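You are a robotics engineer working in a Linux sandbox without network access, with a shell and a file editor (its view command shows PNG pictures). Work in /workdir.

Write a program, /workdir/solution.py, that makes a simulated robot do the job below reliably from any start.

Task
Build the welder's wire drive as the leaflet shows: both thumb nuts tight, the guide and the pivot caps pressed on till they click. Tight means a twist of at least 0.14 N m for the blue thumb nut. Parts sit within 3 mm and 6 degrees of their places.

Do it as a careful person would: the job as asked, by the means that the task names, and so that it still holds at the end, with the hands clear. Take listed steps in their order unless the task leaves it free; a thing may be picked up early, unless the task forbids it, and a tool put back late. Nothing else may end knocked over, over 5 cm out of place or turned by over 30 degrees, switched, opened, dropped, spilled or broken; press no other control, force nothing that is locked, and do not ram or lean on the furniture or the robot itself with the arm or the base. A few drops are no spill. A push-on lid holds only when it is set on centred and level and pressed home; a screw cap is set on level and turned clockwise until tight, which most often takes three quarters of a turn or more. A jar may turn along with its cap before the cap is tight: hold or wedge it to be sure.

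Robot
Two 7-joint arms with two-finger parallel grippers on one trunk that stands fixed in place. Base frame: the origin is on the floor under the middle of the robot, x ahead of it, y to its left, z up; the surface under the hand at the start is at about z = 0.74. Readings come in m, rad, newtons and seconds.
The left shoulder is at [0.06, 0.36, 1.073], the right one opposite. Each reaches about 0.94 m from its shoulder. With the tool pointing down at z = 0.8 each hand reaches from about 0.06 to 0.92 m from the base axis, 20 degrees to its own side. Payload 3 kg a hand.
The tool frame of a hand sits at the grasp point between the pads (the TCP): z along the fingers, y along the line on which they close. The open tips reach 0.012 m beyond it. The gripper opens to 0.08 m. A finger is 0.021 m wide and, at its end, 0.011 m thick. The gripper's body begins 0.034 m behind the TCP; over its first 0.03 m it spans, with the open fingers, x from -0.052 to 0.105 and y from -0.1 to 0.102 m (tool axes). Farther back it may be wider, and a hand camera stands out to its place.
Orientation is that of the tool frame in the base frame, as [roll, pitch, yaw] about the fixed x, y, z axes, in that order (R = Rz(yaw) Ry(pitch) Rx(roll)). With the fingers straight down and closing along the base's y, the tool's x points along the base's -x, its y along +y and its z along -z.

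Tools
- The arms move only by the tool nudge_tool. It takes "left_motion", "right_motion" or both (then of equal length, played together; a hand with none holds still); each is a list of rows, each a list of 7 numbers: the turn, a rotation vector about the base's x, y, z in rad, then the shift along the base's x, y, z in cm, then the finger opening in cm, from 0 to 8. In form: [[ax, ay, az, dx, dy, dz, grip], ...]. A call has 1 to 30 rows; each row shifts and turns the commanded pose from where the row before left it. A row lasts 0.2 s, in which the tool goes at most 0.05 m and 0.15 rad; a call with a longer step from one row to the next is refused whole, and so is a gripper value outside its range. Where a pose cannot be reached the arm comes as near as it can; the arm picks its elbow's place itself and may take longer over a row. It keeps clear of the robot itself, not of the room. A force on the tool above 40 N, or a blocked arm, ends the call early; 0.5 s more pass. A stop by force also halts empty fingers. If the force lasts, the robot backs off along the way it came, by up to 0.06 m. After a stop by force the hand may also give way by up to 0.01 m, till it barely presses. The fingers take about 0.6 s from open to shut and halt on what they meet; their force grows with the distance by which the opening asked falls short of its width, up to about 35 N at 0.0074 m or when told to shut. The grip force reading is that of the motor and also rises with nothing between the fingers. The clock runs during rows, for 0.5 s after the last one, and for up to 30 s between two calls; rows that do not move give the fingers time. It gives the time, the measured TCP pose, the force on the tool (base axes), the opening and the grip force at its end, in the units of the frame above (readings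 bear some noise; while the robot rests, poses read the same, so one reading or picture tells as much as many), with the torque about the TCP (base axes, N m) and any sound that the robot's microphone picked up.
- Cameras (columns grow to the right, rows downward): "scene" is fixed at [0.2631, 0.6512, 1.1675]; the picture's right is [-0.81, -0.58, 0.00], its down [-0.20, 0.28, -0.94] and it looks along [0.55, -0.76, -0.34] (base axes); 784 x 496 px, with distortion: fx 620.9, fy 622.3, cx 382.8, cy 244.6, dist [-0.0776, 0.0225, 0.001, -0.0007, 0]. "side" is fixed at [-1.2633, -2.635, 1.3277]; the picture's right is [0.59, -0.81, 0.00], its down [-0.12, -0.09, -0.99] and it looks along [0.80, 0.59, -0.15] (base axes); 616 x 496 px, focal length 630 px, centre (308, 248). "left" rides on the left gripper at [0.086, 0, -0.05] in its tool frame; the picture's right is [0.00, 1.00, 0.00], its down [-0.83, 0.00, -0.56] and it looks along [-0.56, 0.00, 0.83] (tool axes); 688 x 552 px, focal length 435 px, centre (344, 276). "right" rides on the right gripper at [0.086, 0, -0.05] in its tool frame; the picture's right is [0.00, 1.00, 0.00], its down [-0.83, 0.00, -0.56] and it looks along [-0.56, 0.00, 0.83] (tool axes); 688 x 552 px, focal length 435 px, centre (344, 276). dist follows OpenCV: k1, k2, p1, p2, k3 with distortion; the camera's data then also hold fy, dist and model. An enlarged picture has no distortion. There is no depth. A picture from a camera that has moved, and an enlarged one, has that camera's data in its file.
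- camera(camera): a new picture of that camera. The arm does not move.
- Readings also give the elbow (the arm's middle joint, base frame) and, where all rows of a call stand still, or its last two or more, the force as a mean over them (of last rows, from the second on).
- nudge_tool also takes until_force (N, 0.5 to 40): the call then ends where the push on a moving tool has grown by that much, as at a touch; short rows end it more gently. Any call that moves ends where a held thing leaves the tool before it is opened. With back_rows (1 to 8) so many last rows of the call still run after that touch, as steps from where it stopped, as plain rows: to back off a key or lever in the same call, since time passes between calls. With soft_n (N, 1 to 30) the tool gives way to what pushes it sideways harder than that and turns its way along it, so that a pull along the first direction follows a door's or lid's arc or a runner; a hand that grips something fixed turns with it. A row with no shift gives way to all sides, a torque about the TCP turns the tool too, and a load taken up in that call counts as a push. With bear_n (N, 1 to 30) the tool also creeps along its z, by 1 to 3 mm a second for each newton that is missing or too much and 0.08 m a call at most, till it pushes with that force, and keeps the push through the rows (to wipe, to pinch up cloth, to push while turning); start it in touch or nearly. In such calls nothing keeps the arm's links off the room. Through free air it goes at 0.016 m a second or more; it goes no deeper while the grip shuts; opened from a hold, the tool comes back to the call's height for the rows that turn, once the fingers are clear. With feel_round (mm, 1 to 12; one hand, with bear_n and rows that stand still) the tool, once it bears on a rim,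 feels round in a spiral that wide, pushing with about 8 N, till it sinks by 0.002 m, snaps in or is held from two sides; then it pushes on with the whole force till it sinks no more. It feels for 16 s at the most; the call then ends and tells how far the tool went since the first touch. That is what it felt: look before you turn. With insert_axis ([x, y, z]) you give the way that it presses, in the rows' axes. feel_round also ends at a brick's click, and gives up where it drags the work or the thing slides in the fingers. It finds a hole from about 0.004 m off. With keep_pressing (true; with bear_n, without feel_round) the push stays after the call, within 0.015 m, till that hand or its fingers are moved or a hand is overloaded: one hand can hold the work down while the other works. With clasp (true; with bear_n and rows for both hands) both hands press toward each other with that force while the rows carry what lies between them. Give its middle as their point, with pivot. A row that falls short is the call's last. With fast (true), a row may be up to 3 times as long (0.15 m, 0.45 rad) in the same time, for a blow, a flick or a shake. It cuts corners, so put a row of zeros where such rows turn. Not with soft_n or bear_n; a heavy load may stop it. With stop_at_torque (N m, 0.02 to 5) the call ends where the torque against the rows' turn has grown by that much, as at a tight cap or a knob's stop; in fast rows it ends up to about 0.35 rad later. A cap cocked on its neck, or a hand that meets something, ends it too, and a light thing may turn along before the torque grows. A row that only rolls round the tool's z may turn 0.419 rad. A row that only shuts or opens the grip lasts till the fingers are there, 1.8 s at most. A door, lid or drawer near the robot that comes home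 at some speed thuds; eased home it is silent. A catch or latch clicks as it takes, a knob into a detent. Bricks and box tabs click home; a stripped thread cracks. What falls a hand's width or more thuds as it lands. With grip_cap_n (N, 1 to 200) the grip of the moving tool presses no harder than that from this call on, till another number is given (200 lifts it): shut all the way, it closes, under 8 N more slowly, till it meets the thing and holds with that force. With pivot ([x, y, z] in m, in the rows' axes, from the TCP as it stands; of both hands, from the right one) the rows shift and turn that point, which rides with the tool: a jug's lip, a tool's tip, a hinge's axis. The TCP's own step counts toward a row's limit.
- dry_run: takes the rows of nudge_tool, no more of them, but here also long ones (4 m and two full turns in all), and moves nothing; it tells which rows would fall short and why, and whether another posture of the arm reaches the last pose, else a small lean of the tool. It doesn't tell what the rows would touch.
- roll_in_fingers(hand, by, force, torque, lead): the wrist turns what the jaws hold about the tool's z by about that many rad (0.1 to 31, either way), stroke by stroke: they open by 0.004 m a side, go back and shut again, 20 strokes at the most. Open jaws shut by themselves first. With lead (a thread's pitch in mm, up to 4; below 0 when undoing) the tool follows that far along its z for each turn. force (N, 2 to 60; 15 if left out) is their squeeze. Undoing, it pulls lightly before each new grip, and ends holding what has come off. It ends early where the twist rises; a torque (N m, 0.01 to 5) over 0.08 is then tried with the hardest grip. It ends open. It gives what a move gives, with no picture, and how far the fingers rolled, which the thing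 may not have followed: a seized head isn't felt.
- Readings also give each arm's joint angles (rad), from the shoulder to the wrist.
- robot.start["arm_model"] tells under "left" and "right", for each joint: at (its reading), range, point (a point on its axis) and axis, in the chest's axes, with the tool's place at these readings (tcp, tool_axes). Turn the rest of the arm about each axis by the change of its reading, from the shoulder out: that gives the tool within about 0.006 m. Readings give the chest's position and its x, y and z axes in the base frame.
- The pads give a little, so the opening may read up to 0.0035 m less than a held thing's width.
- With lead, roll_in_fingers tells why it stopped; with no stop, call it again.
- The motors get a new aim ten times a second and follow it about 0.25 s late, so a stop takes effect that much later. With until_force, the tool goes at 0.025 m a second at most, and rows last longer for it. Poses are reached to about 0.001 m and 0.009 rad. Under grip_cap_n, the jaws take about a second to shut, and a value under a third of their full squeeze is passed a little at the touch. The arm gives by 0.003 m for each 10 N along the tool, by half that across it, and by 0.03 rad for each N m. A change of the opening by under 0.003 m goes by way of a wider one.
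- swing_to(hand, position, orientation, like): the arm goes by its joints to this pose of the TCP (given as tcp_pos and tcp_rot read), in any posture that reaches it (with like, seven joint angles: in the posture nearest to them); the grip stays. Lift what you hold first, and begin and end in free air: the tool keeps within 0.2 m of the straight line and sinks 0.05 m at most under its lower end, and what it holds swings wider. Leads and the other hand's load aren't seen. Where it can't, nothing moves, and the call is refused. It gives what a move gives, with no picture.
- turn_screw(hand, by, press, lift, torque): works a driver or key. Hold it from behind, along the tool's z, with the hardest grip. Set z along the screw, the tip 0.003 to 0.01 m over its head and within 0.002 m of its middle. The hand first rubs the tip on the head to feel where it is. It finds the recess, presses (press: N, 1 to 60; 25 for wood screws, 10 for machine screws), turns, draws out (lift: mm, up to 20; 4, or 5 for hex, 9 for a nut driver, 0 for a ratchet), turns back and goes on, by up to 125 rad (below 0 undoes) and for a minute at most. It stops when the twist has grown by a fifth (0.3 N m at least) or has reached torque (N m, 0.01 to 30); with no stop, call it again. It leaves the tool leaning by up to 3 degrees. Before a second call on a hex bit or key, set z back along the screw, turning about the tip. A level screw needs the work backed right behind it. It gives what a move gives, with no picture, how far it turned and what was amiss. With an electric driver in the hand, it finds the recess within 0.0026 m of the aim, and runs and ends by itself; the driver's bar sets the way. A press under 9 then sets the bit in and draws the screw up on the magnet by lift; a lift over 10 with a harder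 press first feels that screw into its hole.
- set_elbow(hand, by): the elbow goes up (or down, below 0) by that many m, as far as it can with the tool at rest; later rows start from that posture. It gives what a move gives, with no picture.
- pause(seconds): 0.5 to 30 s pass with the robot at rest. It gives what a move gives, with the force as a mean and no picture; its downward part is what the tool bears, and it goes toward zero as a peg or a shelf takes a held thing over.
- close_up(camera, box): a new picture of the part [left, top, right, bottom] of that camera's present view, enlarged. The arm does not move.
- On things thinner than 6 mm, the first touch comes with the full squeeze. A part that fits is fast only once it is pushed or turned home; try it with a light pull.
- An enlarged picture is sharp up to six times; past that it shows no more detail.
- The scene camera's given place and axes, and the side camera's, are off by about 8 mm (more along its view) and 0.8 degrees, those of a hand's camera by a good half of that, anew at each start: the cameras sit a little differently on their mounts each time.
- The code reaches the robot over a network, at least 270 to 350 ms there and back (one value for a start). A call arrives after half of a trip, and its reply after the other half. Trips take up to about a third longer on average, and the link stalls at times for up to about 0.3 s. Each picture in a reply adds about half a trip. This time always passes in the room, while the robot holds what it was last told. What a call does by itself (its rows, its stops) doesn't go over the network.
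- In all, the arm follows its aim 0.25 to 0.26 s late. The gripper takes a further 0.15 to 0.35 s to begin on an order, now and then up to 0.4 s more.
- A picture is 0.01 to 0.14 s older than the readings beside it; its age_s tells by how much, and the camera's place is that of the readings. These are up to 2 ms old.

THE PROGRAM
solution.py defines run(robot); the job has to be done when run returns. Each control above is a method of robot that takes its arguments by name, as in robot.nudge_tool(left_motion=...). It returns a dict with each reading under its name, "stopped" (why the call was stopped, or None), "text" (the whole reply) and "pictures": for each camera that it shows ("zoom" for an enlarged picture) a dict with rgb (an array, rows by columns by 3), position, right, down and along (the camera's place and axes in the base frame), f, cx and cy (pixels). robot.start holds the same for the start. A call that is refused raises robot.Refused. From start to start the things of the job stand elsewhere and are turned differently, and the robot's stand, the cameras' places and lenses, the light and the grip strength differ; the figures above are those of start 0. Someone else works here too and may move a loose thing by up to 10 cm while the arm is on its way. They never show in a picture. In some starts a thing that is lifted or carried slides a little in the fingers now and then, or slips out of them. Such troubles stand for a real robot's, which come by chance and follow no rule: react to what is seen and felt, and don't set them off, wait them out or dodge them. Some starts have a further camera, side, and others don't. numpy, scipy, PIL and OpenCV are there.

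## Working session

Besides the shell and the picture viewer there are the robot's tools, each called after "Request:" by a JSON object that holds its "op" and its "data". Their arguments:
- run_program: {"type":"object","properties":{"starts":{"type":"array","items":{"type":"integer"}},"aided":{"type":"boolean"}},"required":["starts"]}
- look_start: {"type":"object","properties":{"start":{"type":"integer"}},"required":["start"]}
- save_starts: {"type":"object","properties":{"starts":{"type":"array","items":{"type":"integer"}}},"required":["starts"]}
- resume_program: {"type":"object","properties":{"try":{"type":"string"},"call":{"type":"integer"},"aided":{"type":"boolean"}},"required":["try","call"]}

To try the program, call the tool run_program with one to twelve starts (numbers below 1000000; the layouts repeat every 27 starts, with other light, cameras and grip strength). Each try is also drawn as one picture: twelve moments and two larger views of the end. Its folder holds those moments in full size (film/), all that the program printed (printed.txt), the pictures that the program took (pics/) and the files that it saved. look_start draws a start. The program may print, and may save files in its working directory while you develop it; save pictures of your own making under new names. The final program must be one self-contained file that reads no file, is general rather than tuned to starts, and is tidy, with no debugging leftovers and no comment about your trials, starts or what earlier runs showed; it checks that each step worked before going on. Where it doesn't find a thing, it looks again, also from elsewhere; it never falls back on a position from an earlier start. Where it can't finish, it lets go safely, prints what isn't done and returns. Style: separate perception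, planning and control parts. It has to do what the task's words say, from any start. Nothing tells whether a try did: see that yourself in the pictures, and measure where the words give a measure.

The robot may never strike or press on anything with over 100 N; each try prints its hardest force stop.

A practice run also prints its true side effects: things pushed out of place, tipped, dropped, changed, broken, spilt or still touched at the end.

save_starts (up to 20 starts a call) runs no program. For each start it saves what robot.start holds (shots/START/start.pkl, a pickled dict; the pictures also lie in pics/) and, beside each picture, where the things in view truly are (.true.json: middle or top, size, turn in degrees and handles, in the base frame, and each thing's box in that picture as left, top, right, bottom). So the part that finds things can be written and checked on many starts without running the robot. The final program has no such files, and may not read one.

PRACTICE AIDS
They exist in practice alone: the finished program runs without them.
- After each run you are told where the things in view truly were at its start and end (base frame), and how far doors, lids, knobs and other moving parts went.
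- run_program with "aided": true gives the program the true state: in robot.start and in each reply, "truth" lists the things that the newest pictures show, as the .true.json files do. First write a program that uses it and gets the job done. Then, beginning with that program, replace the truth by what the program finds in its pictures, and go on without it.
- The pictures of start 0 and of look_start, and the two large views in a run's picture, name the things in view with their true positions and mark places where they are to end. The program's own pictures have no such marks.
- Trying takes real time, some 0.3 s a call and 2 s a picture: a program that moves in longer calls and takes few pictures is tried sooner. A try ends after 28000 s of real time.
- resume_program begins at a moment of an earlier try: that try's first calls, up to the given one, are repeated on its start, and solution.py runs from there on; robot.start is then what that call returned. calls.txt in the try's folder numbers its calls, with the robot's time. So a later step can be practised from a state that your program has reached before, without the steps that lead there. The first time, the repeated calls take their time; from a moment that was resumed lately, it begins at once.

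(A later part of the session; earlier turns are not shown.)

```bash
cd /workdir && cat src/a_model.py
```

```text
"""Builds the welder's wire drive with a two-armed robot.

The file has five parts: the model (sizes of the robot and of the parts), perception,
planning, control, and the job that ties them together. Lengths are in metres.
"""
import re
from contextlib import suppress
from dataclasses import dataclass, field, replace
from functools import cache
from itertools import chain, combinations, permutations, product

import cv2
import numpy as np
from scipy.ndimage import gaussian_filter1d, map_coordinates, maximum_filter1d
from scipy.optimize import least_squares
from scipy.spatial.transform import Rotation

# ======================================================================================
# Model
# ======================================================================================

MM = 0.001
DEG = np.pi / 180
UP, LEVEL = np.array([0.0, 0.0, 1.0]), np.array([1.0, 1.0, 0.0])


def millimetres(*rows):
    return tuple(tuple(value * MM for value in row) for row in rows)


# The robot. Tool axes: z along the fingers, y along the closing line, x toward the camera.
SHOULDER = {"left": np.array([0.06, 0.36, 1.073]), "right": np.array([0.06, -0.36, 1.073])}
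YAW_RANGE = {"left": (-3.648, 2.077), "right": (-2.077, 3.648)}  # from the arm's bearing
ARM_LENGTH, WRIST_OFFSET, WRIST_TO_TCP = 0.719, 0.088, 0.207
TOOL_DOWN = np.diag([-1.0, 1.0, -1.0])
CAMERA_AT = np.array([0.086, 0.0, -0.0504])
CAMERA_ALONG = np.array([-0.5623, 0.0, 0.827])
TIP = 12 * MM
FINGER_HALF_WIDTH = 10.5 * MM
FINGER_PROFILE = millimetres((12, 11), (2, 14), (-8, 17), (-20, 22), (-30, 27))  # (z, thickness)
BODY_PROFILES = (  # half the width along y, and corners (x, z): housing, box behind it, camera, wrist
    (102 * MM, millimetres((-33, -105), (-20, -34), (20, -34), (33, -105))),
    (16 * MM, millimetres((-55, -87), (-55, -46), (-20, -46))),
    (16 * MM, millimetres((30, -90), (74, -65), (98, -48), (114, -72))),
    (45 * MM, millimetres((-46, -140), (-46, -100), (-30, -100))))
FULL_OPEN = 80 * MM
JAW_PLAY = 4.5 * MM
ARM_GIVE = 0.3 * MM  # for each newton along the fingers
TURN_STEP, ROLL_STEP = 0.135, 0.3  # per row: any turn, and a turn about the fingers

TABLE_Z = 0.74
BOARD_HEIGHT, BOARD_HALF = 20 * MM, 125 * MM
PLATE_HEIGHT, PLATE_HALF = 46 * MM, np.array([102, 66]) * MM

# The plate's frame: origin in the middle of its top face, x along its length, y to the motor.
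SCREWS = np.array([[-90, -54, 1], [90, -54, 1], [90, 54, 1], [-90, 54, 1]]) * MM
SCREW_RADIUS = 3.5 * MM
THREAD_PITCH = 1 * MM


def rot_z(angle):
    c, s = np.cos(angle), np.sin(angle)
    return np.array([[c, -s, 0.0], [s, c, 0.0], [0.0, 0.0, 1.0]])


def rot_y(angle):
    c, s = np.cos(angle), np.sin(angle)
    return np.array([[c, 0.0, s], [0.0, 1.0, 0.0], [-s, 0.0, c]])


def wrap(angle, period=2 * np.pi):
    return (angle + period / 2) % period - period / 2


def norm(vector):
    return np.linalg.norm(vector, axis=-1)


def grid_round(centre, radius, step):
    ticks = np.arange(-radius, radius + step, step)
    offsets = np.stack(np.meshgrid(ticks, ticks, [0.0]), axis=-1).reshape(-1, 3)
    return centre + offsets[norm(offsets) <= radius]


@dataclass
class Pose:
    """Place and turn about the vertical of a thing that stands upright."""
    pos: np.ndarray
    yaw: float = 0.0

    def place(self, local):
        return self.pos + np.asarray(local) @ rot_z(self.yaw).T

    def local(self, points):
        return (np.asarray(points) - self.pos) @ rot_z(self.yaw)

    def raised(self, height):
        return replace(self, pos=self.pos + height * UP)


@dataclass
class ToolPose(Pose):
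    """Pose of a hand. At yaw 0 its camera is on the robot's side; a positive lean
    swings the fingertips away from the camera, about the closing line."""
    lean: float = 0.0

    @property
    def axes(self):
        return rot_z(self.yaw) @ rot_y(-self.lean) @ TOOL_DOWN

    def shifted(self, shift):
        return replace(self, pos=self.pos + shift)

    def at_least(self, z):
        return self.raised(max(0.0, z - self.pos[2]))

    def blend(self, other, share):
        return ToolPose(self.pos + share * (other.pos - self.pos),
                        self.yaw + share * (other.yaw - self.yaw),
                        self.lean + share * (other.lean - self.lean))


@dataclass(frozen=True)
class Grip:
    """A way to hold a part: the jaws' width, the height of the fingertips over its foot,
    the middle between the pads on its x axis (and `aside` of it), and the closing line's angle to
    its y axis (None: any). Jaws on `flat` faces square the part up, so they may come down `askew`."""
    width: float
    tips: float
    offset: float = 0.0
    angle: float | None = None
    flat: bool = False
    askew: float = 0.0
    aside: float = 0.0

    @property
    def middle(self):
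        return np.array([self.offset, self.aside, 0.0])

    @property
    def opening(self):
        span = (self.width + 2 * FINGER_HALF_WIDTH * abs(np.sin(self.askew))) / np.cos(self.askew)
        return min(span + 2 * JAW_PLAY, FULL_OPEN)


@dataclass(frozen=True, eq=False)
class Fall:
    """How a part of some kind lies when it has fallen over: its axes and its foot in a level
    frame whose x axis points to the side that has to go up, by `turn_up`, to tip it back."""
    kind: "Kind"
    axes: np.ndarray
    foot: np.ndarray
    turn_up: float


@dataclass(frozen=True, eq=False)
class Kind:
    """A kind of part. Its frame has the origin at the foot of its bore. `bulk` lists upright
    cylinders (x, y, radius, top) that cover it; `period` is the turn after which it looks
    the same (0: it is round). Each way of lying after a `fall` counts as a kind of its own."""
    name: str
    height: float
    bulk: tuple
    grips: tuple
    period: float = 0.0
    fall: Fall | None = None

    @property
    def standing(self):
        return self.fall.kind if self.fall else self

    @property
    def middle(self):
        """Its middle, on its foot."""
        x, y, radius, _ = np.array(self.bulk).T
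        return np.array([(x - radius).min() + (x + radius).max(), (y - radius).min() + (y + radius).max(), 0]) / 2

    @property
    def radius(self):
        bulk = np.array(self.bulk)
        return (norm(bulk[:, :2] - self.middle[:2]) + bulk[:, 2]).max()


GEAR = Kind("black roll gear", 16 * MM, millimetres((0, 0, 24, 10), (0, 0, 10, 16)),
            (Grip(47.5 * MM, 2.5 * MM), Grip(20 * MM, 11.5 * MM)))
PINION = Kind("brass pinion", 21 * MM, millimetres((0, 0, 18, 10), (0, 0, 9, 21)), (Grip(18 * MM, 12.5 * MM),))
GUIDE = Kind("white wire guide", 28 * MM, millimetres((0, 0, 10.5, 28)),
             (Grip(15 * MM, 16 * MM, 0, 0.0, True), Grip(12 * MM, 21.5 * MM, 0, 90 * DEG, True)), np.pi)
ROLL = Kind("silver feed roll", 12 * MM, millimetres((0, 0, 18, 12)), (Grip(36 * MM, 2 * MM), Grip(36 * MM, 7 * MM)))
NUT = Kind("blue thumb nut", 20 * MM, millimetres((0, 0, 13, 20)), (Grip(26 * MM, 12 * MM),))
ARM = Kind("red pressure arm", 24 * MM,
           millimetres((0, 0, 10, 24), (15, 0, 9, 24), (25, 0, 9, 24), (35, 0, 9, 24), (45, 0, 8, 26), (45, 0, 13, 12)),
           (Grip(20 * MM, 12 * MM, 0, 0.0), Grip(63 * MM, 13.5 * MM, 21.5 * MM, 90 * DEG),
            *(Grip(15 * MM, 13.5 * MM, 33 * MM, 0.0, True, askew * DEG) for askew in (0, -15, 15, -30, 30))), 2 * np.pi)
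CAP = Kind("yellow pivot cap", 14 * MM, millimetres((0, 0, 9, 14)), (Grip(18 * MM, 5 * MM), Grip(18 * MM, 9 * MM)))
SNAPPING = (GUIDE, CAP)
FASTENED = (*SNAPPING, NUT)


def fallen_kind(kind, turns, foot, turn_up, *grips):
    """From the turns about z, y and x and the turn back in degrees, and the foot's place in mm."""
    fall = Fall(kind, Rotation.from_euler("zyx", turns, degrees=True).as_matrix(), np.array(foot) * MM, turn_up * DEG)
    balls = [(fall.foot + fall.axes @ [x, y, z], radius) for x, y, radius, top in kind.bulk
             for z in (min(radius, top / 2), max(top - radius, top / 2))]
    bulk = tuple((x, y, radius, z + radius) for (x, y, z), radius in balls)
    return Kind(f"fallen {kind.name}", max(row[3] for row in bulk), bulk, grips, 2 * np.pi, fall)


END_TO_END = Grip(30 * MM, 3 * MM, 0.0, 90 * DEG, True)
GUIDES_ON_TUBE = (
    fallen_kind(GUIDE, (0, 73.5, 0), (-13.4, 0, 5.2), 66, Grip(15 * MM, 4 * MM, 11 * MM, 0.0, True), END_TO_END),
    fallen_kind(GUIDE, (0, 112, 0), (-13, 0, 15.6), 40, Grip(15 * MM, 3 * MM, 8 * MM, 0.0, True), END_TO_END))
GUIDE_ON_SIDE = fallen_kind(
    GUIDE, (90, 90, 0), (-14, 0, 7.5), 76, Grip(12 * MM, 2 * MM, 18 * MM, 0.0, True), END_TO_END)
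ARMS_ON_SIDE = tuple(
    fallen_kind(ARM, (90 * sign, tilt, slope * sign), (x, -21.5 * sign, z), turn_up,
                Grip(63 * MM, 2 * MM, (x + 26.5) * MM, 0.0),
                Grip(span * MM, 6 * MM, (x + 11.5) * MM, 90 * DEG, True, aside=-21.5 * sign * MM))
    for sign in (-1, 1)
    for tilt, slope, x, z, turn_up, span in ((90, 3.8, -18, 10, 66, 25), (112, -2.5, -19.5, 18.4, 35, 28)))


def propped_disc(kind, tilt):
    """A wheel that lies with one side up on something. It falls flat when it is set down anew."""
    radius, thickness = np.array(kind.bulk[0][2:]) / MM
    sin, cos = np.sin(tilt * DEG), np.cos(tilt * DEG)
    width, tips = 2 * radius * MM, max(3, radius * sin + thickness / 2 * cos - 9) * MM
    grips = [Grip(width, tips, offset * MM, 0.0) for offset in (3, 8, 12)] + [Grip(width, 3 * MM)] * (tilt < 30)
    return fallen_kind(kind, (0, tilt, 0), (-thickness / 2 * sin, 0, radius * sin), 0, *grips)


def propped_arm(spin, tilt):
    """An arm that stands with its boss up on something, or at a spin of 180 degrees with its roller."""
    axes = Rotation.from_euler("zy", (spin, tilt), degrees=True).as_matrix()
    foot = -axes @ [-10 if spin else 58, 0, 0]
    ends = ((20, foot + axes @ [0, 0, 12]), (26, foot + axes @ [45, 0, 6]))
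    grips = [Grip(width * MM, (z - 5) * MM, x * MM, 0.0) for width, (x, _, z) in ends]
    return fallen_kind(ARM, (spin, tilt, 0), foot, 0, *grips)


PROPPED = (*(propped_disc(kind, tilt) for kind in (GEAR, PINION, ROLL) for tilt in range(17, 60, 10)),
           *(propped_arm(spin, tilt) for spin in (0, 180) for tilt in (13, 19, 25)))
FALLEN = (*GUIDES_ON_TUBE, GUIDE_ON_SIDE, *ARMS_ON_SIDE, *PROPPED)
SHAFT_GRIP = Grip(10 * MM, 9 * MM)


@dataclass(frozen=True)
class Seat:
    """Where a part belongs in the plate's frame, and the height of the pin that it goes on."""
    kind: Kind
    x: float
    y: float
    z: float
    pin_top: float
    yaw: float = 0.0

    @property
    def pin_length(self):
        return self.pin_top - self.z

    def on(self, plate):
        return Pose(plate.place([self.x, self.y, self.z]), plate.yaw + self.yaw)

    def __str__(self):
        return f"{self.kind.name} at ({self.x / MM:.0f}, {self.y / MM:.0f}) mm on the plate"


def seat_of(kind, x, y, z, pin_top, yaw=0.0):
    return Seat(kind, x * MM, y * MM, z * MM, pin_top * MM, yaw * DEG)


SEATED, ENGAGED = 2.5 * MM, 4 * MM  # the most height over a seat, the least depth on a pin

# The leaflet's steps, in their order. An arm is aimed midway between its roll and its stop pin.
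SEATS = (
    seat_of(GEAR, -30, -8, 0, 34), seat_of(GEAR, 30, -8, 0, 34),
    seat_of(PINION, 0, -32, 0, 18),
    seat_of(GUIDE, 0, 11, 6, 15),
    seat_of(ROLL, -30, -8, 16, 34), seat_of(ROLL, 30, -8, 16, 34),
    seat_of(NUT, -30, -8, 28, 34), seat_of(NUT, 30, -8, 28, 34),
    seat_of(ARM, -75, 24.5, 16, 49, 0.8), seat_of(ARM, 75, 24.5, 16, 49, 179.2),
    seat_of(CAP, -75, 24.5, 40, 49), seat_of(CAP, 75, 24.5, 40, 49),
)

# What stands on the bare plate, and the plate itself with its motor, as (x, y, radius, top).
PLATE_PINS = millimetres((-30, -8, 5, 34), (30, -8, 5, 34), (0, -32, 4, 18), (-75, 24.5, 4, 49), (75, 24.5, 4, 49),
                         (-50, 36.5, 3, 38), (50, 36.5, 3, 38))
PLATE_BOSSES = millimetres((-75, 24.5, 10, 16), (75, 24.5, 10, 16))
PLATE_BULK = PLATE_PINS + PLATE_BOSSES + millimetres(
    (0, 11, 8, 15), (40, 80, 24, -4), (40, 102, 26, -4),
    *((sign * x, *rest) for sign in (-1, 1) for x, *rest in ((94, 4, 4.5, 28), (94, 12, 4.5, 28), (89, 8, 2.5, 24.5))),
    *((x, y, 24, 0) for x in np.linspace(-85, 85, 7) for y in np.linspace(-48, 48, 4)))
BOARD_BULK = millimetres((0, 0, 120, 0), *((x, y, radius, 0) for half, count, radius in ((117.5, 20, 9), (100, 7, 22))
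                                           for x, y in product(np.linspace(-half, half, count), repeat=2)
                                           if max(abs(x), abs(y)) == half))


def placed_bulk(bulk, pose):
    """Cylinders of a thing as rows of (x, y, top, radius) in the base frame."""
    bulk = np.array(bulk)
    return np.column_stack([pose.place(bulk[:, [0, 1, 3]]), bulk[:, 2]])


def gap_between(one, other):
    """The least level gap between two sets of placed cylinders."""
    return (norm(one[:, None, :2] - other[:, :2]) - one[:, None, 3] - other[:, 3]).min(initial=1.0)


@dataclass(eq=False)
class Part:
    kind: Kind
    pose: Pose

    @property
    def bulk(self):
        return placed_bulk(self.kind.bulk, self.pose)

    def is_at(self, other):
        return self.kind is other.kind and norm(self.pose.pos[:2] - other.pose.pos[:2]) < 10 * MM


@dataclass
class Hold:
    """How a part sits in a hand: its pose in the hand's level frame, and the hand's pose when it took it."""
    kind: Kind
    grip: Grip
    within: Pose
    taken_at: ToolPose

    @classmethod
    def of(cls, part, grip, tool):
        """The hold that comes about when the jaws close on a standing part and centre it."""
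        middle = tool.local(part.pose.place(grip.middle)) * [1, 0, 1]
        yaw = part.pose.yaw - tool.yaw
        if grip.flat:
            yaw -= wrap(yaw + grip.angle, np.pi)
        return cls(part.kind, grip, Pose(middle - rot_z(yaw) @ grip.middle, yaw), tool)

    def part_at(self, tool):
        return Pose(tool.place(self.within.pos), tool.yaw + self.within.yaw)

    def tool_at(self, pose, yaw):
        """The hand's pose that brings the part there, at a yaw near this one."""
        if self.kind.period:
            yaw += wrap(pose.yaw - self.within.yaw - yaw, self.kind.period)
        return ToolPose(pose.pos - rot_z(yaw) @ self.within.pos, yaw, self.taken_at.lean)


@dataclass
class Bench:
    """What is known of the things on the table."""
    plate: Pose
    board: Pose | None = None
    loose: list = field(default_factory=list)
    fitted: list = field(default_factory=list)
    failed_picks: list = field(default_factory=list)

    @property
    def table_z(self):
        return self.plate.pos[2] - PLATE_HEIGHT

    @property
    def far_edge(self):
        return self.corners()[:, 0].max()

    def corners(self):
        signs = np.array([[1, 1, 0], [1, -1, 0], [-1, -1, 0], [-1, 1, 0]])
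        return np.concatenate([self.plate.place(signs * np.r_[PLATE_HALF, 0]), self.board.place(signs * BOARD_HALF)])

    def spots(self, step, margin):
        """Places on the board, on the plate and on the table between them."""
        hull = cv2.convexHull(np.float32(self.corners()[:, :2]))
        spots = grid_round(self.corners().mean(axis=0), 0.3, step)
        return self.on_surface(spots[[cv2.pointPolygonTest(hull, (x, y), True) > margin for x, y, _ in spots]])

    def to_board_edge(self, points):
        return np.abs(BOARD_HALF - np.abs(self.board.local(points)[..., :2]).max(axis=-1))

    def on_surface(self, points):
        """The points, set down on the plate, the board or the table."""
        on_plate = (np.abs(self.plate.local(points)[..., :2]) < PLATE_HALF).all(axis=-1)
        on_board = (np.abs(self.board.local(points)[..., :2]) < BOARD_HALF).all(axis=-1)
        z = np.select([on_plate, on_board], [self.plate.pos[2], self.board.pos[2]], self.table_z)
        return np.concatenate([points[..., :2], z[..., None]], axis=-1)

    def obstacles(self, but=None):
        fitted = [placed_bulk(seat.kind.bulk, seat.on(self.plate)) for seat in self.fitted]
        loose = [part.bulk for part in self.loose if part is not but]
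        bases = [placed_bulk(PLATE_BULK, self.plate), placed_bulk(BOARD_BULK, self.board)]
        return np.concatenate(bases + fitted + loose)

    def failures_at(self, pose):
        """How often a hand has failed to take a part in about this pose."""
        return sum(norm(pose.pos - other.pos) < 10 * MM and abs(wrap(pose.yaw - other.yaw, np.pi)) < 25 * DEG
                   for other in self.failed_picks)

    def is_on_pin(self, part):
        return part.pose.pos[2] > self.plate.pos[2] + 3 * MM

    def knows(self, part):
        return any(part.is_at(known) for known in self.loose)

    def enter(self, part, unseen):
        """Lists a part. If none of its kind is missing, it takes the place of the nearest unseen one."""
        kind = part.kind.standing
        if self.knows(part):
            return
        stale = [known for known in unseen if known.kind.standing is kind and known in self.loose]
        if stale and kind not in self.missing():
            self.loose.remove(min(stale, key=lambda known: norm(known.pose.pos - part.pose.pos)))
        if kind in self.missing():
            self.loose.append(part)

    def unfitted(self):
        return [seat.kind for seat in SEATS if seat not in self.fitted]

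    def missing(self):
        """The kinds of the parts that are neither fitted nor known to be somewhere."""
        kinds = self.unfitted()
        for part in self.loose:
            kinds.remove(part.kind.standing)
        return kinds
```

```bash
cd /workdir && cat src/b_perception.py
```

```text
# ======================================================================================
# Perception
# ======================================================================================

class View:
    """A picture of a hand camera. `mount` corrects the camera's given place (three shifts
    and three turns in its own axes). Pixel (0, 0) is the middle of the first pixel."""

    def __init__(self, picture, mount=np.zeros(6)):
        self.picture = picture
        self.rgb = picture["rgb"]
        self.f = picture["f"]
        self.centre = np.array([picture["cx"], picture["cy"]]) - 0.5
        u, _, vt = np.linalg.svd(np.column_stack([picture["right"], picture["down"], picture["along"]]))
        self.origin = np.asarray(picture["position"]) + u @ vt @ mount[:3]
        self.axes = u @ vt @ cv2.Rodrigues(mount[3:])[0]
        self.derived = {}

    def scale(self, point):
        """Pixels to the metre at this point."""
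        return self.f / max((point - self.origin) @ self.axes[:, 2], 0.03)

    def project(self, points):
        q = (np.asarray(points) - self.origin) @ self.axes
        return self.centre + self.f * q[..., :2] / np.maximum(q[..., 2:], 1e-3)

    def to_level(self, pixels, z):
        q = (np.asarray(pixels, float) - self.centre) / self.f
        rays = np.concatenate([q, np.ones_like(q[..., :1])], axis=-1) @ self.axes.T
        return self.origin + rays * (z - self.origin[2]) / np.minimum(rays[..., 2:], -1e-3)

    def inside(self, pixels, margin=0):
        height, width = self.rgb.shape[:2]
        u, v = pixels[..., 0], pixels[..., 1]
        return (u >= margin) & (u <= width - 1 - margin) & (v >= margin) & (v <= height - 1 - margin)

    def clear_of_fingers(self, points):
        return self.project(points)[..., 1] < 0.68 * len(self.rgb)

    def remembered(self, make, *settings):
        """The image that `make` derives from this picture; it is made only once."""
        if (make, settings) not in self.derived:
            self.derived[make, settings] = make(self.rgb, *settings)
        return self.derived[make, settings]

    def edges(self, point):
        """The picture's edge field, at a blur that suits things near this point."""
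        return self.remembered(edge_field, max(1.0, round(2 * 0.6 * MM * self.scale(point)) / 2))


def pick(image, pixels):
    """The values of an image at the pixels nearest to these."""
    u, v = (np.clip(np.rint(pixels[..., k]).astype(int), 0, image.shape[1 - k] - 1) for k in range(2))
    return image[v, u]


def tones(rgb, blur):
    """The picture with its dark tones spread out, blurred by so many pixels."""
    return cv2.GaussianBlur(np.sqrt(rgb.astype(np.float32) + 6), (0, 0), blur)


def edge_field(rgb, blur):
    """For each pixel a complex number: the edge's strength (under 1) at twice its normal's angle."""
    image = tones(rgb, blur)
    du, dv = (cv2.Sobel(image, cv2.CV_32F, *order) * blur / 8 for order in ((1, 0), (0, 1)))
    doubled = (du ** 2 - dv ** 2).sum(axis=2) + 2j * (du * dv).sum(axis=2)
    strength = np.sqrt(np.abs(doubled))
    return doubled / np.maximum(strength, 1e-6) / (strength + 0.3)


def colour_mask(rgb, bounds):
    """Where (red over green, blue over green, brightness) lie within the bounds."""
    red, green, blue = cv2.split(cv2.GaussianBlur(rgb, (0, 0), 0.8).astype(np.float32) + 2)
    return cv2.inRange(cv2.merge([red / green, blue / green, (red + green + blue) / 3 - 2]), *bounds) // 255


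# ---- outlines and their fit to a picture ---------------------------------------------

def ring(radius, z, x=0.0, y=0.0, span=(0, 360)):
    """Rows of (point, tangent) along a level circle, from sizes in mm."""
    count = int(np.clip(3 * radius, 20, 44) * (span[1] - span[0]) / 360)
    angle = (span[0] + (span[1] - span[0]) * (np.arange(count) + 0.5) / count) * DEG
    out = np.column_stack([np.cos(angle), np.sin(angle), 0 * angle])
    return np.stack([(radius * out + [x, y, z]) * MM, np.cross(UP, out)], axis=1)


def stroke(start, end, count=9):
    start, end = np.array(start, float), np.array(end, float)
    points = start + np.linspace(0.12, 0.88, count)[:, None] * (end - start)
    return np.stack([points * MM, np.tile((end - start) / norm(end - start), (count, 1))], axis=1)


def flanks(start, end, radius, eye, count):
    """The two sides of a cylinder as seen from the eye."""
    side = np.cross(np.subtract(end, start), eye - start)
    side *= radius / max(norm(side), 1e-6)
    return np.concatenate([stroke(start + way, end + way, count) for way in (side, -side)])


def box_rim(half_x, half_y, z):
    corners = np.array([[half_x, -half_y, z], [half_x, half_y, z], [-half_x, half_y, z], [-half_x, -half_y, z]])
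    return np.concatenate([stroke(corners[k], corners[(k + 1) % 4]) for k in range(4)])


def moved_outline(outline, axes, shift):
    return outline @ axes.T + [shift, np.zeros(3)]


def project_outline(view, outline, pos, axes):
    """Pixels and unit normals of an outline that has this place and these axes, and which are in view."""
    points = outline[:, 0] @ axes.T + np.asarray(pos)[..., None, :]
    pixels = view.project(points)
    along = view.project(points + 0.2 * MM * outline[:, 1] @ axes.T) - pixels
    normals = along[..., ::-1] * [1, -1] / np.maximum(norm(along), 1e-9)[..., None]
    return pixels, normals, view.inside(pixels, 2)


def outline_score(view, edges, outline, places, axes):
    """From 0 (no edges along the outline) toward 1, for each of the places."""
    pixels, normals, seen = project_outline(view, outline, places, axes)
    match = (pick(edges, pixels) * (normals[..., 0] - 1j * normals[..., 1]) ** 2).real
    return (match * seen).sum(axis=-1) / np.maximum(seen.sum(axis=-1), 0.4 * len(outline))


def nearest_edges(image, pixels, normals, reach):
    """For each pixel, the offset along its normal of a strong edge close by, and a weight."""
    offsets = np.linspace(-2.5 * reach, 2.5 * reach, 41)
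    step = offsets[1] - offsets[0]
    where = np.moveaxis(pixels[:, None] + offsets[:, None] * normals[:, None], -1, 0)[::-1]
    profile = np.stack([map_coordinates(image[..., k], where, order=1, mode="nearest") for k in range(3)], axis=-1)
    slope = norm(gaussian_filter1d(profile, max(0.7 / step, 0.8), axis=1, order=1, mode="nearest")) / step
    peak = (slope[:, 1:-1] >= slope[:, :-2]) & (slope[:, 1:-1] > slope[:, 2:])
    merit = np.sqrt(slope[:, 1:-1]) * np.exp(-0.5 * (offsets[1:-1] / reach) ** 2) * peak
    best = merit.argmax(axis=1) + 1
    before, at, after = (slope[np.arange(len(pixels)), best + k] for k in (-1, 0, 1))
    refined = offsets[best] + 0.5 * step * (before - after) / np.minimum(before - 2 * at + after, -1e-9)
    found = merit.max(axis=1) > 0
    return np.where(found, refined, 0), found * at / (at + 0.15)


def polish(view, outline, placement, start, spread):
    """Fits the numbers that `placement` turns into (place, axes), so that the outline lies on
    the picture's edges; they are expected within `spread` of zero."""
    x, spread = np.array(start, float), np.array(spread)
    scale = view.scale(placement(x)[0])
    tight = max(0.2 * MM * scale, 0.5)
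    for reach in (1.0 * MM, 0.6 * MM, 0.4 * MM):
        pixels, normals, seen = project_outline(view, outline, *placement(x))
        if seen.sum() < 10:
            break
        pixels, normals, used = pixels[seen], normals[seen], outline[seen, 0]
        offsets, weights = nearest_edges(view.remembered(tones, 0.8), pixels, normals, max(reach * scale, 1.0))

        def residuals(x):
            pos, axes = placement(x)
            gaps = ((view.project(pos + used @ axes.T) - pixels) * normals).sum(axis=1) - offsets
            return np.r_[weights * np.arcsinh(gaps / tight), x / spread]

        x = least_squares(residuals, x, x_scale=spread, ftol=1e-4).x
    return x


def calibrate(sightings, points_of, start):
    """Fits a camera's mount and the numbers that `points_of` turns into points, to several
    (picture, {point's index: pixel}). Gives both, and the typical residual in pixels."""
    def residuals(x):
        points = points_of(x[6:])
        errors = [View(picture, x[:6]).project(points[list(pixels)]) - np.array(list(pixels.values()))
                  for picture, pixels in sightings if pixels]
        return np.r_[np.concatenate(errors).ravel(), 0.1 * x[:3] / (6 * MM), 0.1 * x[3:6] / (0.5 * DEG)]

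    fit = least_squares(residuals, np.r_[np.zeros(6), start], x_scale=MM, loss="soft_l1", f_scale=0.3, ftol=1e-6)
    return fit.x[:6], fit.x[6:], 1.5 * np.median(np.abs(fit.fun[:-6]))


# ---- the parts -----------------------------------------------------------------------

@dataclass(frozen=True)
class Look:
    """How a kind of part shows: the least score that counts as a match, the bounds of its
    colour, points on its top that have this colour, and its edges."""
    least: float
    colour: tuple
    face: np.ndarray
    outline: np.ndarray

    def moved(self, axes, shift=np.zeros(3)):
        return replace(self, face=self.face @ axes.T + shift, outline=moved_outline(self.outline, axes, shift))


def look_of(least, colour, face, *edges):
    return Look(least, colour, np.array(face, float) * MM, np.concatenate(edges))


def cross(radius, z):
    return [(radius, 0, z), (-radius, 0, z), (0, radius, z), (0, -radius, z)]


FACING = 0.7  # the least cosine between a tilted wheel's axis and the line of sight
BLACK = ((0.7, 0.75, 0), (1.35, 1.5, 135))
RED = ((1.7, 0.5, 20), (9, 2, 255))
BRASS = ((0.95, 0.1, 40), (1.7, 0.82, 255))
PALE = ((0.8, 0.84, 70), (1.2, 1.25, 255))
BLUE = ((0.3, 1.2, 30), (1.0, 3, 255))
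YELLOW = ((1.0, 0.05, 50), (1.6, 0.5, 255))
WOOD = ((1.07, 0.5, 45), (1.5, 0.85, 255))
LOOKS = {
    GEAR: look_of(0.28, BLACK, cross(7.7, 16) + cross(15, 10), ring(19.3, 10), ring(9.8, 16), ring(5.3, 16)),
    PINION: look_of(0.38, BRASS, cross(6.6, 21), ring(13.3, 10), ring(8.9, 21), ring(4.3, 21)),
    GUIDE: look_of(0.52, PALE, cross(3.5, 28) + [(0, 0, 28)], box_rim(5.8, 7.3, 27.6)),
    ROLL: look_of(0.45, PALE, cross(12, 12), ring(17.7, 12), ring(5.6, 12)),
    NUT: look_of(0.4, BLUE, cross(9, 20) + [(0, 0, 20)], ring(12.5, 19.3)),
    ARM: look_of(0.45, RED, [(34, 0, 23), (15, 0, 23)] + cross(8.2, 24),
                 ring(9.8, 24, span=(50, 310)), ring(4.2, 24), ring(3.8, 26, 45), ring(7.4, 23, 45, span=(-90, 90)),
                 stroke((7, 7.4, 23), (47, 7.4, 23)), stroke((7, -7.4, 23), (47, -7.4, 23))),
    CAP: look_of(0.5, YELLOW, cross(5.5, 14) + [(0, 0, 14)], ring(8.8, 12.9)),
}


def upper_side(kind):
    """The look of the side that a fallen part turns up, in the part's own frame."""
    if kind in PROPPED:
        return replace(LOOKS[kind.standing], least=LOOKS[kind.standing].least + 0.05)
    if kind in ARMS_ON_SIDE:
        up = np.sign(kind.fall.axes[2, 1])
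        rims = ((9.8, 0, 0), (9.8, 24, 0), (12.6, 0.3, 45), (12.8, 12, 45))
        return look_of(0.35, RED, [(38, 7 * up, 18), (20, 7 * up, 18), (0, 9 * up, 6), (0, 9 * up, 18)],
                       *(ring(*rim, span=(90 * up - 70, 90 * up + 70)) for rim in rims),
                       stroke((8, 7.5 * up, 23), (45, 7.5 * up, 23), 16), stroke((8, 7.5 * up, 13), (33, 7.5 * up, 13)))
    if kind is GUIDE_ON_SIDE:
        half_width, level, spin = 5.8, 7.5, -90
        tube = [stroke((x, y, -level), (x, 1.4 * y, -level), 3) for x in (0, 4) for y in (-7, 7)]
        tube += [stroke((0, y, -level), (4, y, -level), 4) for y in (-10, 10)]
    else:
        half_width, level, spin, tube = 7.3, 6, 0, [ring(1.9, 4, 2)]
    face = look_of(0.43, PALE, [(x, y, 0) for x in (-9, 10) for y in (-3, 3)],
                   box_rim(13.8, half_width, 0), stroke((-3.6, -half_width, 0), (-3.6, half_width, 0), 14), *tube)
    return face.moved(rot_y(-90 * DEG), np.array([-level, 0, 14]) * MM).moved(rot_z(spin * DEG))


LOOKS |= {kind: upper_side(kind).moved(kind.fall.axes, kind.fall.foot) for kind in FALLEN}


def outline_of(kind, view, pose):
    """A part's edges in this view. An arm on its side also shows the flanks of its boss and its
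    roller, and its top or its foot."""
    if kind not in ARMS_ON_SIDE:
        return LOOKS[kind].outline
    eye = (pose.local(view.origin) - kind.fall.foot) @ kind.fall.axes / MM
    pieces = [flanks([0, 0, 0], [0, 0, 24], 10, eye, 14), flanks([45, 0, 0], [45, 0, 12], 13, eye, 7)]
    if abs(eye[2]) > 0.25 * norm(eye):
        pieces += [LOOKS[ARM].outline] if eye[2] > 0 else [ring(9.8, 0), ring(4.2, 0), ring(12.6, 0.3, 45)]
    return np.concatenate([LOOKS[kind].outline, moved_outline(np.concatenate(pieces), kind.fall.axes, kind.fall.foot)])


def search(view, kind, places, count=1, yaws=None, glints=0):
    """The best poses of a kind of part among these places of its foot, with their scores.
    So many points of its face may have another colour than its own as `glints` allows."""
    look = LOOKS[kind]
    top = np.median(look.face[:, 2]) * UP
    places = places[view.inside(view.project(places + top))]
    if not len(places):
        return []
    middle = places.mean(axis=0)
    mask, edges, scale = view.remembered(colour_mask, look.colour), view.edges(middle), view.scale(middle)
    busy = cv2.blur(np.float32(np.abs(edges) > 0.35), (int(26 * MM * scale),) * 2) > 0.01
    tinted = cv2.blur(np.float32(mask), (int(18 * MM * scale),) * 2) > 0.2
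    places = places[pick(busy & tinted, view.project(places + top))]
    must_face = yaws is None and kind in PROPPED
    if yaws is None:
        yaws = np.arange(0, max(kind.period, 1e-3), 2 * MM / norm(look.outline[:, 0, :2]).max())
    rows = []
    for yaw in yaws:
        kept, axes, outline = places, rot_z(yaw), outline_of(kind, view, Pose(middle, yaw))
        if must_face:
            kept = kept[(view.origin - kept) @ axes @ kind.fall.axes[:, 2] > FACING * norm(view.origin - kept)]
        misses = np.zeros(len(kept))
        for point in look.face @ axes.T:
            pixels = view.project(kept + point)
            misses += (pick(mask, pixels) == 0) & view.inside(pixels)
            kept, misses = kept[misses <= glints], misses[misses <= glints]
        kept = kept[outline_score(view, edges, outline[::5], kept, axes) > 0.3 * look.least]
        rows.append(np.c_[kept, np.full(len(kept), yaw), outline_score(view, edges, outline, kept, axes)])
    rows, found = np.concatenate(rows), []
    while len(rows) and len(found) < count:
        best = rows[rows[:, 4].argmax()]
        found.append((Pose(best[:3], best[3]), best[4]))
        rows = rows[norm(rows[:, :2] - best[:2]) > 17 * MM]
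    return found


def refine(view, kind, pose):
    """The pose of a standing part, fitted to the picture's edges."""
    def placement(x):
        return pose.pos + [x[0], x[1], 0], rot_z(pose.yaw + x[2] * (kind.period > 0))

    x = polish(view, outline_of(kind, view, pose), placement, np.zeros(3), [3 * MM, 3 * MM, 5 * DEG])
    return Pose(placement(x)[0], pose.yaw + x[2])


def locate(view, kind, guesses, radius, turn=12 * DEG, strictness=1.0):
    """The pose of a part that stands within this radius and turn of one of the guessed poses, or None."""
    turns = np.arange(-turn, turn + DEG, 3 * DEG) if kind.period else np.zeros(1)
    found = [search(view, kind, grid_round(near.pos, radius, 0.8 * MM), yaws=near.yaw + turns, glints=1)
             for near in guesses]
    pose, score = max(chain(*found), key=lambda pair: pair[1], default=(None, 0.0))
    note("locate", kind, score, pose and (pose.pos - guesses[0].pos) / MM, *(s for _, s in chain(*found)))
    return refine(view, kind, pose) if score > strictness * LOOKS[kind].least else None


def lookalikes(kind, pose):
    """The poses that are hard to tell from this one at a distance: an arm may have its ends swapped."""
    return [pose, Pose(pose.place(2 * kind.middle), pose.yaw + np.pi)] if kind is ARM else [pose]


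def find_parts(view, places, wanted, taken=()):
    """The parts of the wanted kinds that are at these places, clear of the parts already taken."""
    seen = [(score - LOOKS[kind].least, Part(kind, pose))
            for kind in dict.fromkeys(wanted) for pose, score in search(view, kind, places, 5)]
    parts = []
    for margin, part in sorted(seen, key=lambda pair: -pair[0]):
        room = wanted.count(part.kind) > sum(other.kind is part.kind for other in parts)
        if margin > 0 and room and all(gap_between(part.bulk, other.bulk) > -6 * MM for other in [*parts, *taken]):
            parts.append(Part(part.kind, refine(view, part.kind, part.pose)))
    return parts


def identify(views, kinds, middle):
    """The part of one of these kinds near this point on which two of the pictures agree best, or None."""
    best, found = -np.inf, None
    for kind, view in product(kinds, views):
        for pose, score in search(view, kind, grid_round(middle, 26 * MM + norm(kind.middle), 0.8 * MM)):
            places = grid_round(pose.pos, 2.4 * MM, 0.8 * MM)
            yaws = pose.yaw + np.array([-4, -2, 0, 2, 4] if kind.period else [0]) * DEG
            others = [search(other, kind, places, yaws=yaws, glints=1) for other in views if other is not view]
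            for _, second_score in chain(*others):
                margin = (score + second_score) / 2 - LOOKS[kind].least
                note("identify", kind, score, second_score, pose.pos / MM, pose.yaw / DEG)
                if margin > max(best, -0.03 if kind.fall and kind not in PROPPED else 0.06):
                    best, found = margin, Part(kind, refine(view, kind, pose))
    return found


def calibrate_on_parts(pictures, parts):
    """A camera's mount from several pictures of the same parts, and the residual in pixels."""
    mount, tops = np.zeros(6), np.array([part.pose.raised(part.kind.height).pos for part in parts])
    for radius in (16 * MM, 5 * MM):
        sightings = []
        for picture in pictures:
            view, pixels = View(picture, mount), {}
            for k, (part, top) in enumerate(zip(parts, tops)):
                pose = locate(view, part.kind, [Pose(top - part.kind.height * UP, part.pose.yaw)], radius, 3 * DEG)
                if pose:
                    pixels[k] = view.project(pose.raised(part.kind.height).pos)
            sightings.append((picture, pixels))
        note("sightings", [len(pixels) for _, pixels in sightings])
        if sum(len(pixels) >= 3 for _, pixels in sightings) < 3:
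            return mount, np.inf
        mount, x, residual = calibrate(sightings, lambda x: np.c_[x.reshape(-1, 2), tops[:, 2]], tops[:, :2].ravel())
        tops[:, :2] = x.reshape(-1, 2)
    return mount, residual


def points_on(view, part, pixels):
    """Where the pixels' rays first meet the part; NaN for those that miss it."""
    points, bulk = np.full((len(pixels), 3), np.nan), part.bulk
    for z in np.arange(part.pose.pos[2], bulk[:, 2].max() + 0.5 * MM, 0.5 * MM):
        at = view.to_level(pixels, z)
        hit = ((norm(at[:, None, :2] - bulk[:, :2]) < bulk[:, 3] + 0.7 * MM) & (z < bulk[:, 2] + 0.5 * MM)).any(axis=1)
        points[hit] = at[hit]
    return points


def slide_in_hand(hold, before, tool, after):
    """How far a held part has sunk and pitched between two pictures, and how well its edges
    match then (1 at best). `tool` is the hand's pose in the first picture."""
    part = Part(hold.kind, hold.part_at(tool))
    edges = before.edges(part.pose.pos)
    pixels = np.argwhere(edges[::2, ::4].real < -0.15)[:, ::-1] * [4, 2]
    points = tool.local(points_on(before, part, pixels))
    between_pads = np.abs(points[:, 1]) < hold.grip.width / 2 - 2 * MM
    points, edges = points[between_pads], pick(edges, pixels[between_pads])
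    later = after.edges(after.origin + after.axes @ before.axes.T @ (part.pose.pos - before.origin))
    sinks, results = np.arange(-3, 12, 0.25) * MM, []
    for pitch in np.arange(-12, 13, 2) * DEG:
        moved = tool.place(points @ rot_y(pitch).T - sinks[:, None, None] * UP)
        seen = after.project(after.origin + (moved - before.origin) @ before.axes @ after.axes.T)
        match = (pick(later, seen) * edges.conj()).real.sum(axis=1) / max((np.abs(edges) ** 2).sum(), 1.0)
        results.append((match.max() - 0.005 * abs(pitch) / DEG, sinks[match.argmax()], pitch))
    match, sunk, pitch = max(results)
    return sunk, pitch, match


def find_on_pin(view, seat, plate):
    """The pose of a part that is on this seat's pin, at any height; None if it doesn't show there."""
    target, look = seat.on(plate), LOOKS[seat.kind]
    across = np.cross(UP, target.pos - view.origin)
    heights = np.arange(-4 * MM, seat.pin_length + 4 * MM, 0.4 * MM)
    places = (target.pos + heights[:, None, None] * UP
              + np.linspace(-2 * MM, 2 * MM, 9)[:, None] * across / norm(across)).reshape(-1, 3)
    best, pose = 0.8 * look.least, None
    for yaw in target.yaw + (np.arange(-22, 23) * DEG if seat.kind.period else np.zeros(1)):
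        face = view.project(places[:, None] + look.face @ rot_z(yaw).T)
        tinted = pick(view.remembered(colour_mask, look.colour), face).mean(axis=1) > 0.45
        scores = tinted * outline_score(view, view.edges(target.pos), look.outline, places, rot_z(yaw))
        if scores.max() > best:
            best, pose = scores.max(), Pose(np.r_[target.pos[:2], places[scores.argmax(), 2]], yaw)
    note("seat score", best)
    return pose


def is_seated(seen, target):
    return seen.pos[2] - target.pos[2] < 3.2 * MM


# ---- the board -----------------------------------------------------------------------

def find_board(view, z):
    """The pose of the parts board's top as far as it shows, and whether all of it does."""
    wood = cv2.morphologyEx(view.remembered(colour_mask, WOOD), cv2.MORPH_OPEN, np.ones((5, 5), np.uint8))
    contours, _ = cv2.findContours(wood, cv2.RETR_EXTERNAL, cv2.CHAIN_APPROX_SIMPLE)
    for contour in sorted(contours, key=cv2.contourArea, reverse=True):
        middle, sides, angle = cv2.minAreaRect(np.float32(view.to_level(contour[:, 0], z)[:, :2]))
        if min(sides) > 0.5 * BOARD_HALF and max(sides) < 2.5 * BOARD_HALF:
            return Pose(np.r_[middle, z], angle * DEG), np.allclose(sides, 2 * BOARD_HALF, atol=18 * MM)
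    return None, False


# ---- the plate -----------------------------------------------------------------------

def find_screw_heads(view, z):
    """Pixels of the dark round spots that have the size of a screw head at this height."""
    grey = cv2.GaussianBlur(view.rgb.astype(np.float32).mean(axis=2), (0, 0), 0.7)
    reach = int(np.clip(5 * view.f * SCREW_RADIUS / (view.origin[2] - z), 15, 151)) | 1
    ground = cv2.morphologyEx(grey, cv2.MORPH_CLOSE, np.ones((reach, reach), np.uint8))
    count, labels, stats, _ = cv2.connectedComponentsWithStats(np.uint8(grey < 0.55 * ground))
    heads = []
    for k in range(1, count):
        left, top, width, height, area = stats[k]
        if area < 12 or not view.inside(np.array([[left, top], [left + width, top + height]]), 5).all():
            continue
        window, corner = np.s_[top - 5:top + height + 5, left - 5:left + width + 5], np.array([left, top]) - 5
        core, patch = np.uint8(labels[window] == k), grey[window]
        spot = view.to_level(np.argwhere(core)[:, ::-1] + corner, z)[:, :2]
        radii = 2 * np.sqrt(np.maximum(np.linalg.eigvalsh(np.cov(spot.T)), 0)) / SCREW_RADIUS
        near = cv2.dilate(core, np.ones((5, 5), np.uint8))
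        rim = cv2.dilate(core, np.ones((7, 7), np.uint8)) > near
        dark, light = np.percentile(patch[core > 0], 30), np.median(patch[rim])
        if radii[0] < 0.72 or radii[1] > 1.45 or dark > 0.5 * light or np.percentile(patch[rim], 5) < 0.65 * light:
            continue
        weight = np.clip(((light - patch) / (light - dark) - 0.25) / 0.5, 0, 1) * near
        rows, columns = np.indices(patch.shape)
        heads.append(np.array([(weight * columns).sum(), (weight * rows).sum()]) / weight.sum() + corner)
    return np.array(heads).reshape(-1, 2)


def fit_flat(local, seen):
    """The upright pose that best lays the local points on the seen ones."""
    a, b = local - local.mean(axis=0), seen - seen.mean(axis=0)
    yaw = np.arctan2((a[:, 0] * b[:, 1] - a[:, 1] * b[:, 0]).sum(), (a[:, :2] * b[:, :2]).sum())
    return Pose(seen.mean(axis=0) - rot_z(yaw) @ local.mean(axis=0), yaw)


def plate_score(view, plate, fitted):
    """How well the plate's pins and the parts on them show at this pose."""
    eye = plate.local(view.origin) / MM
    pieces = [ring(radius, top, x, y) for x, y, radius, top in np.array(PLATE_BOSSES) / MM]
    pieces += [flanks([x, y, 0.4 * top], [x, y, 0.9 * top], radius, eye, 5)
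               for x, y, radius, top in np.array(PLATE_PINS) / MM]
    for seat in {(seat.x, seat.y): seat for seat in fitted}.values():
        pieces.append(moved_outline(LOOKS[seat.kind].outline, rot_z(seat.yaw), [seat.x, seat.y, seat.z]))
    return outline_score(view, view.edges(plate.pos), np.concatenate(pieces), plate.pos, rot_z(plate.yaw))


def plate_poses(view, z, tolerance):
    """The poses of the plate that lay two or more of its screws on dark spots, each with {screw's index: pixel}."""
    pixels = find_screw_heads(view, z + SCREWS[0, 2])
    spots = view.to_level(pixels, z + SCREWS[0, 2])
    for i, j in combinations(range(len(spots)), 2):
        for a, b in permutations(range(len(SCREWS)), 2):
            if abs(norm(SCREWS[a] - SCREWS[b]) - norm(spots[i] - spots[j])) < tolerance:
                gaps = norm(fit_flat(SCREWS[[a, b]], spots[[i, j]]).place(SCREWS)[:, None] - spots)
                found = np.flatnonzero(gaps.min(axis=1) < 1.5 * tolerance)
                which = gaps[found].argmin(axis=1)
                yield fit_flat(SCREWS[found], spots[which]), dict(zip(found, pixels[which]))


def plate_shift(one, other):
    return norm(one.place(SCREWS) - other.place(SCREWS)).max()


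def find_plate(view, z, fitted, tolerance, near=None):
    """The plate's pose and the pixels of its screws, or (None, {}). A pose close to the one
    that it is known to be `near` needs no further proof."""
    best, result = 0.15, (None, {})
    for pose, screws in plate_poses(view, z, tolerance):
        if near and plate_shift(pose, near) < 4 * tolerance:
            score = len(screws)
        else:
            score = plate_score(view, pose, fitted) * (1 + 0.3 * (len(screws) - 2))
        if score > best:
            best, result = score, (pose, screws)
    note("plate score", best, list(map(int, result[1])))
    return result


def is_plate_at(view, plate, fitted):
    """Whether a screw, or else the pins, show where they are at this pose."""
    spots = view.to_level(find_screw_heads(view, plate.pos[2] + SCREWS[0, 2]), plate.pos[2] + SCREWS[0, 2])
    return (norm(spots[:, None] - plate.place(SCREWS)) < 2.5 * MM).any() or plate_score(view, plate, fitted) > 0.06


def calibrate_on_plate(sightings, plate):
    mount, x, residual = calibrate(sightings, lambda x: Pose(x[:3], x[3]).place(SCREWS), np.r_[plate.pos, plate.yaw])
    return mount, Pose(x[:3], x[3]), residual
```

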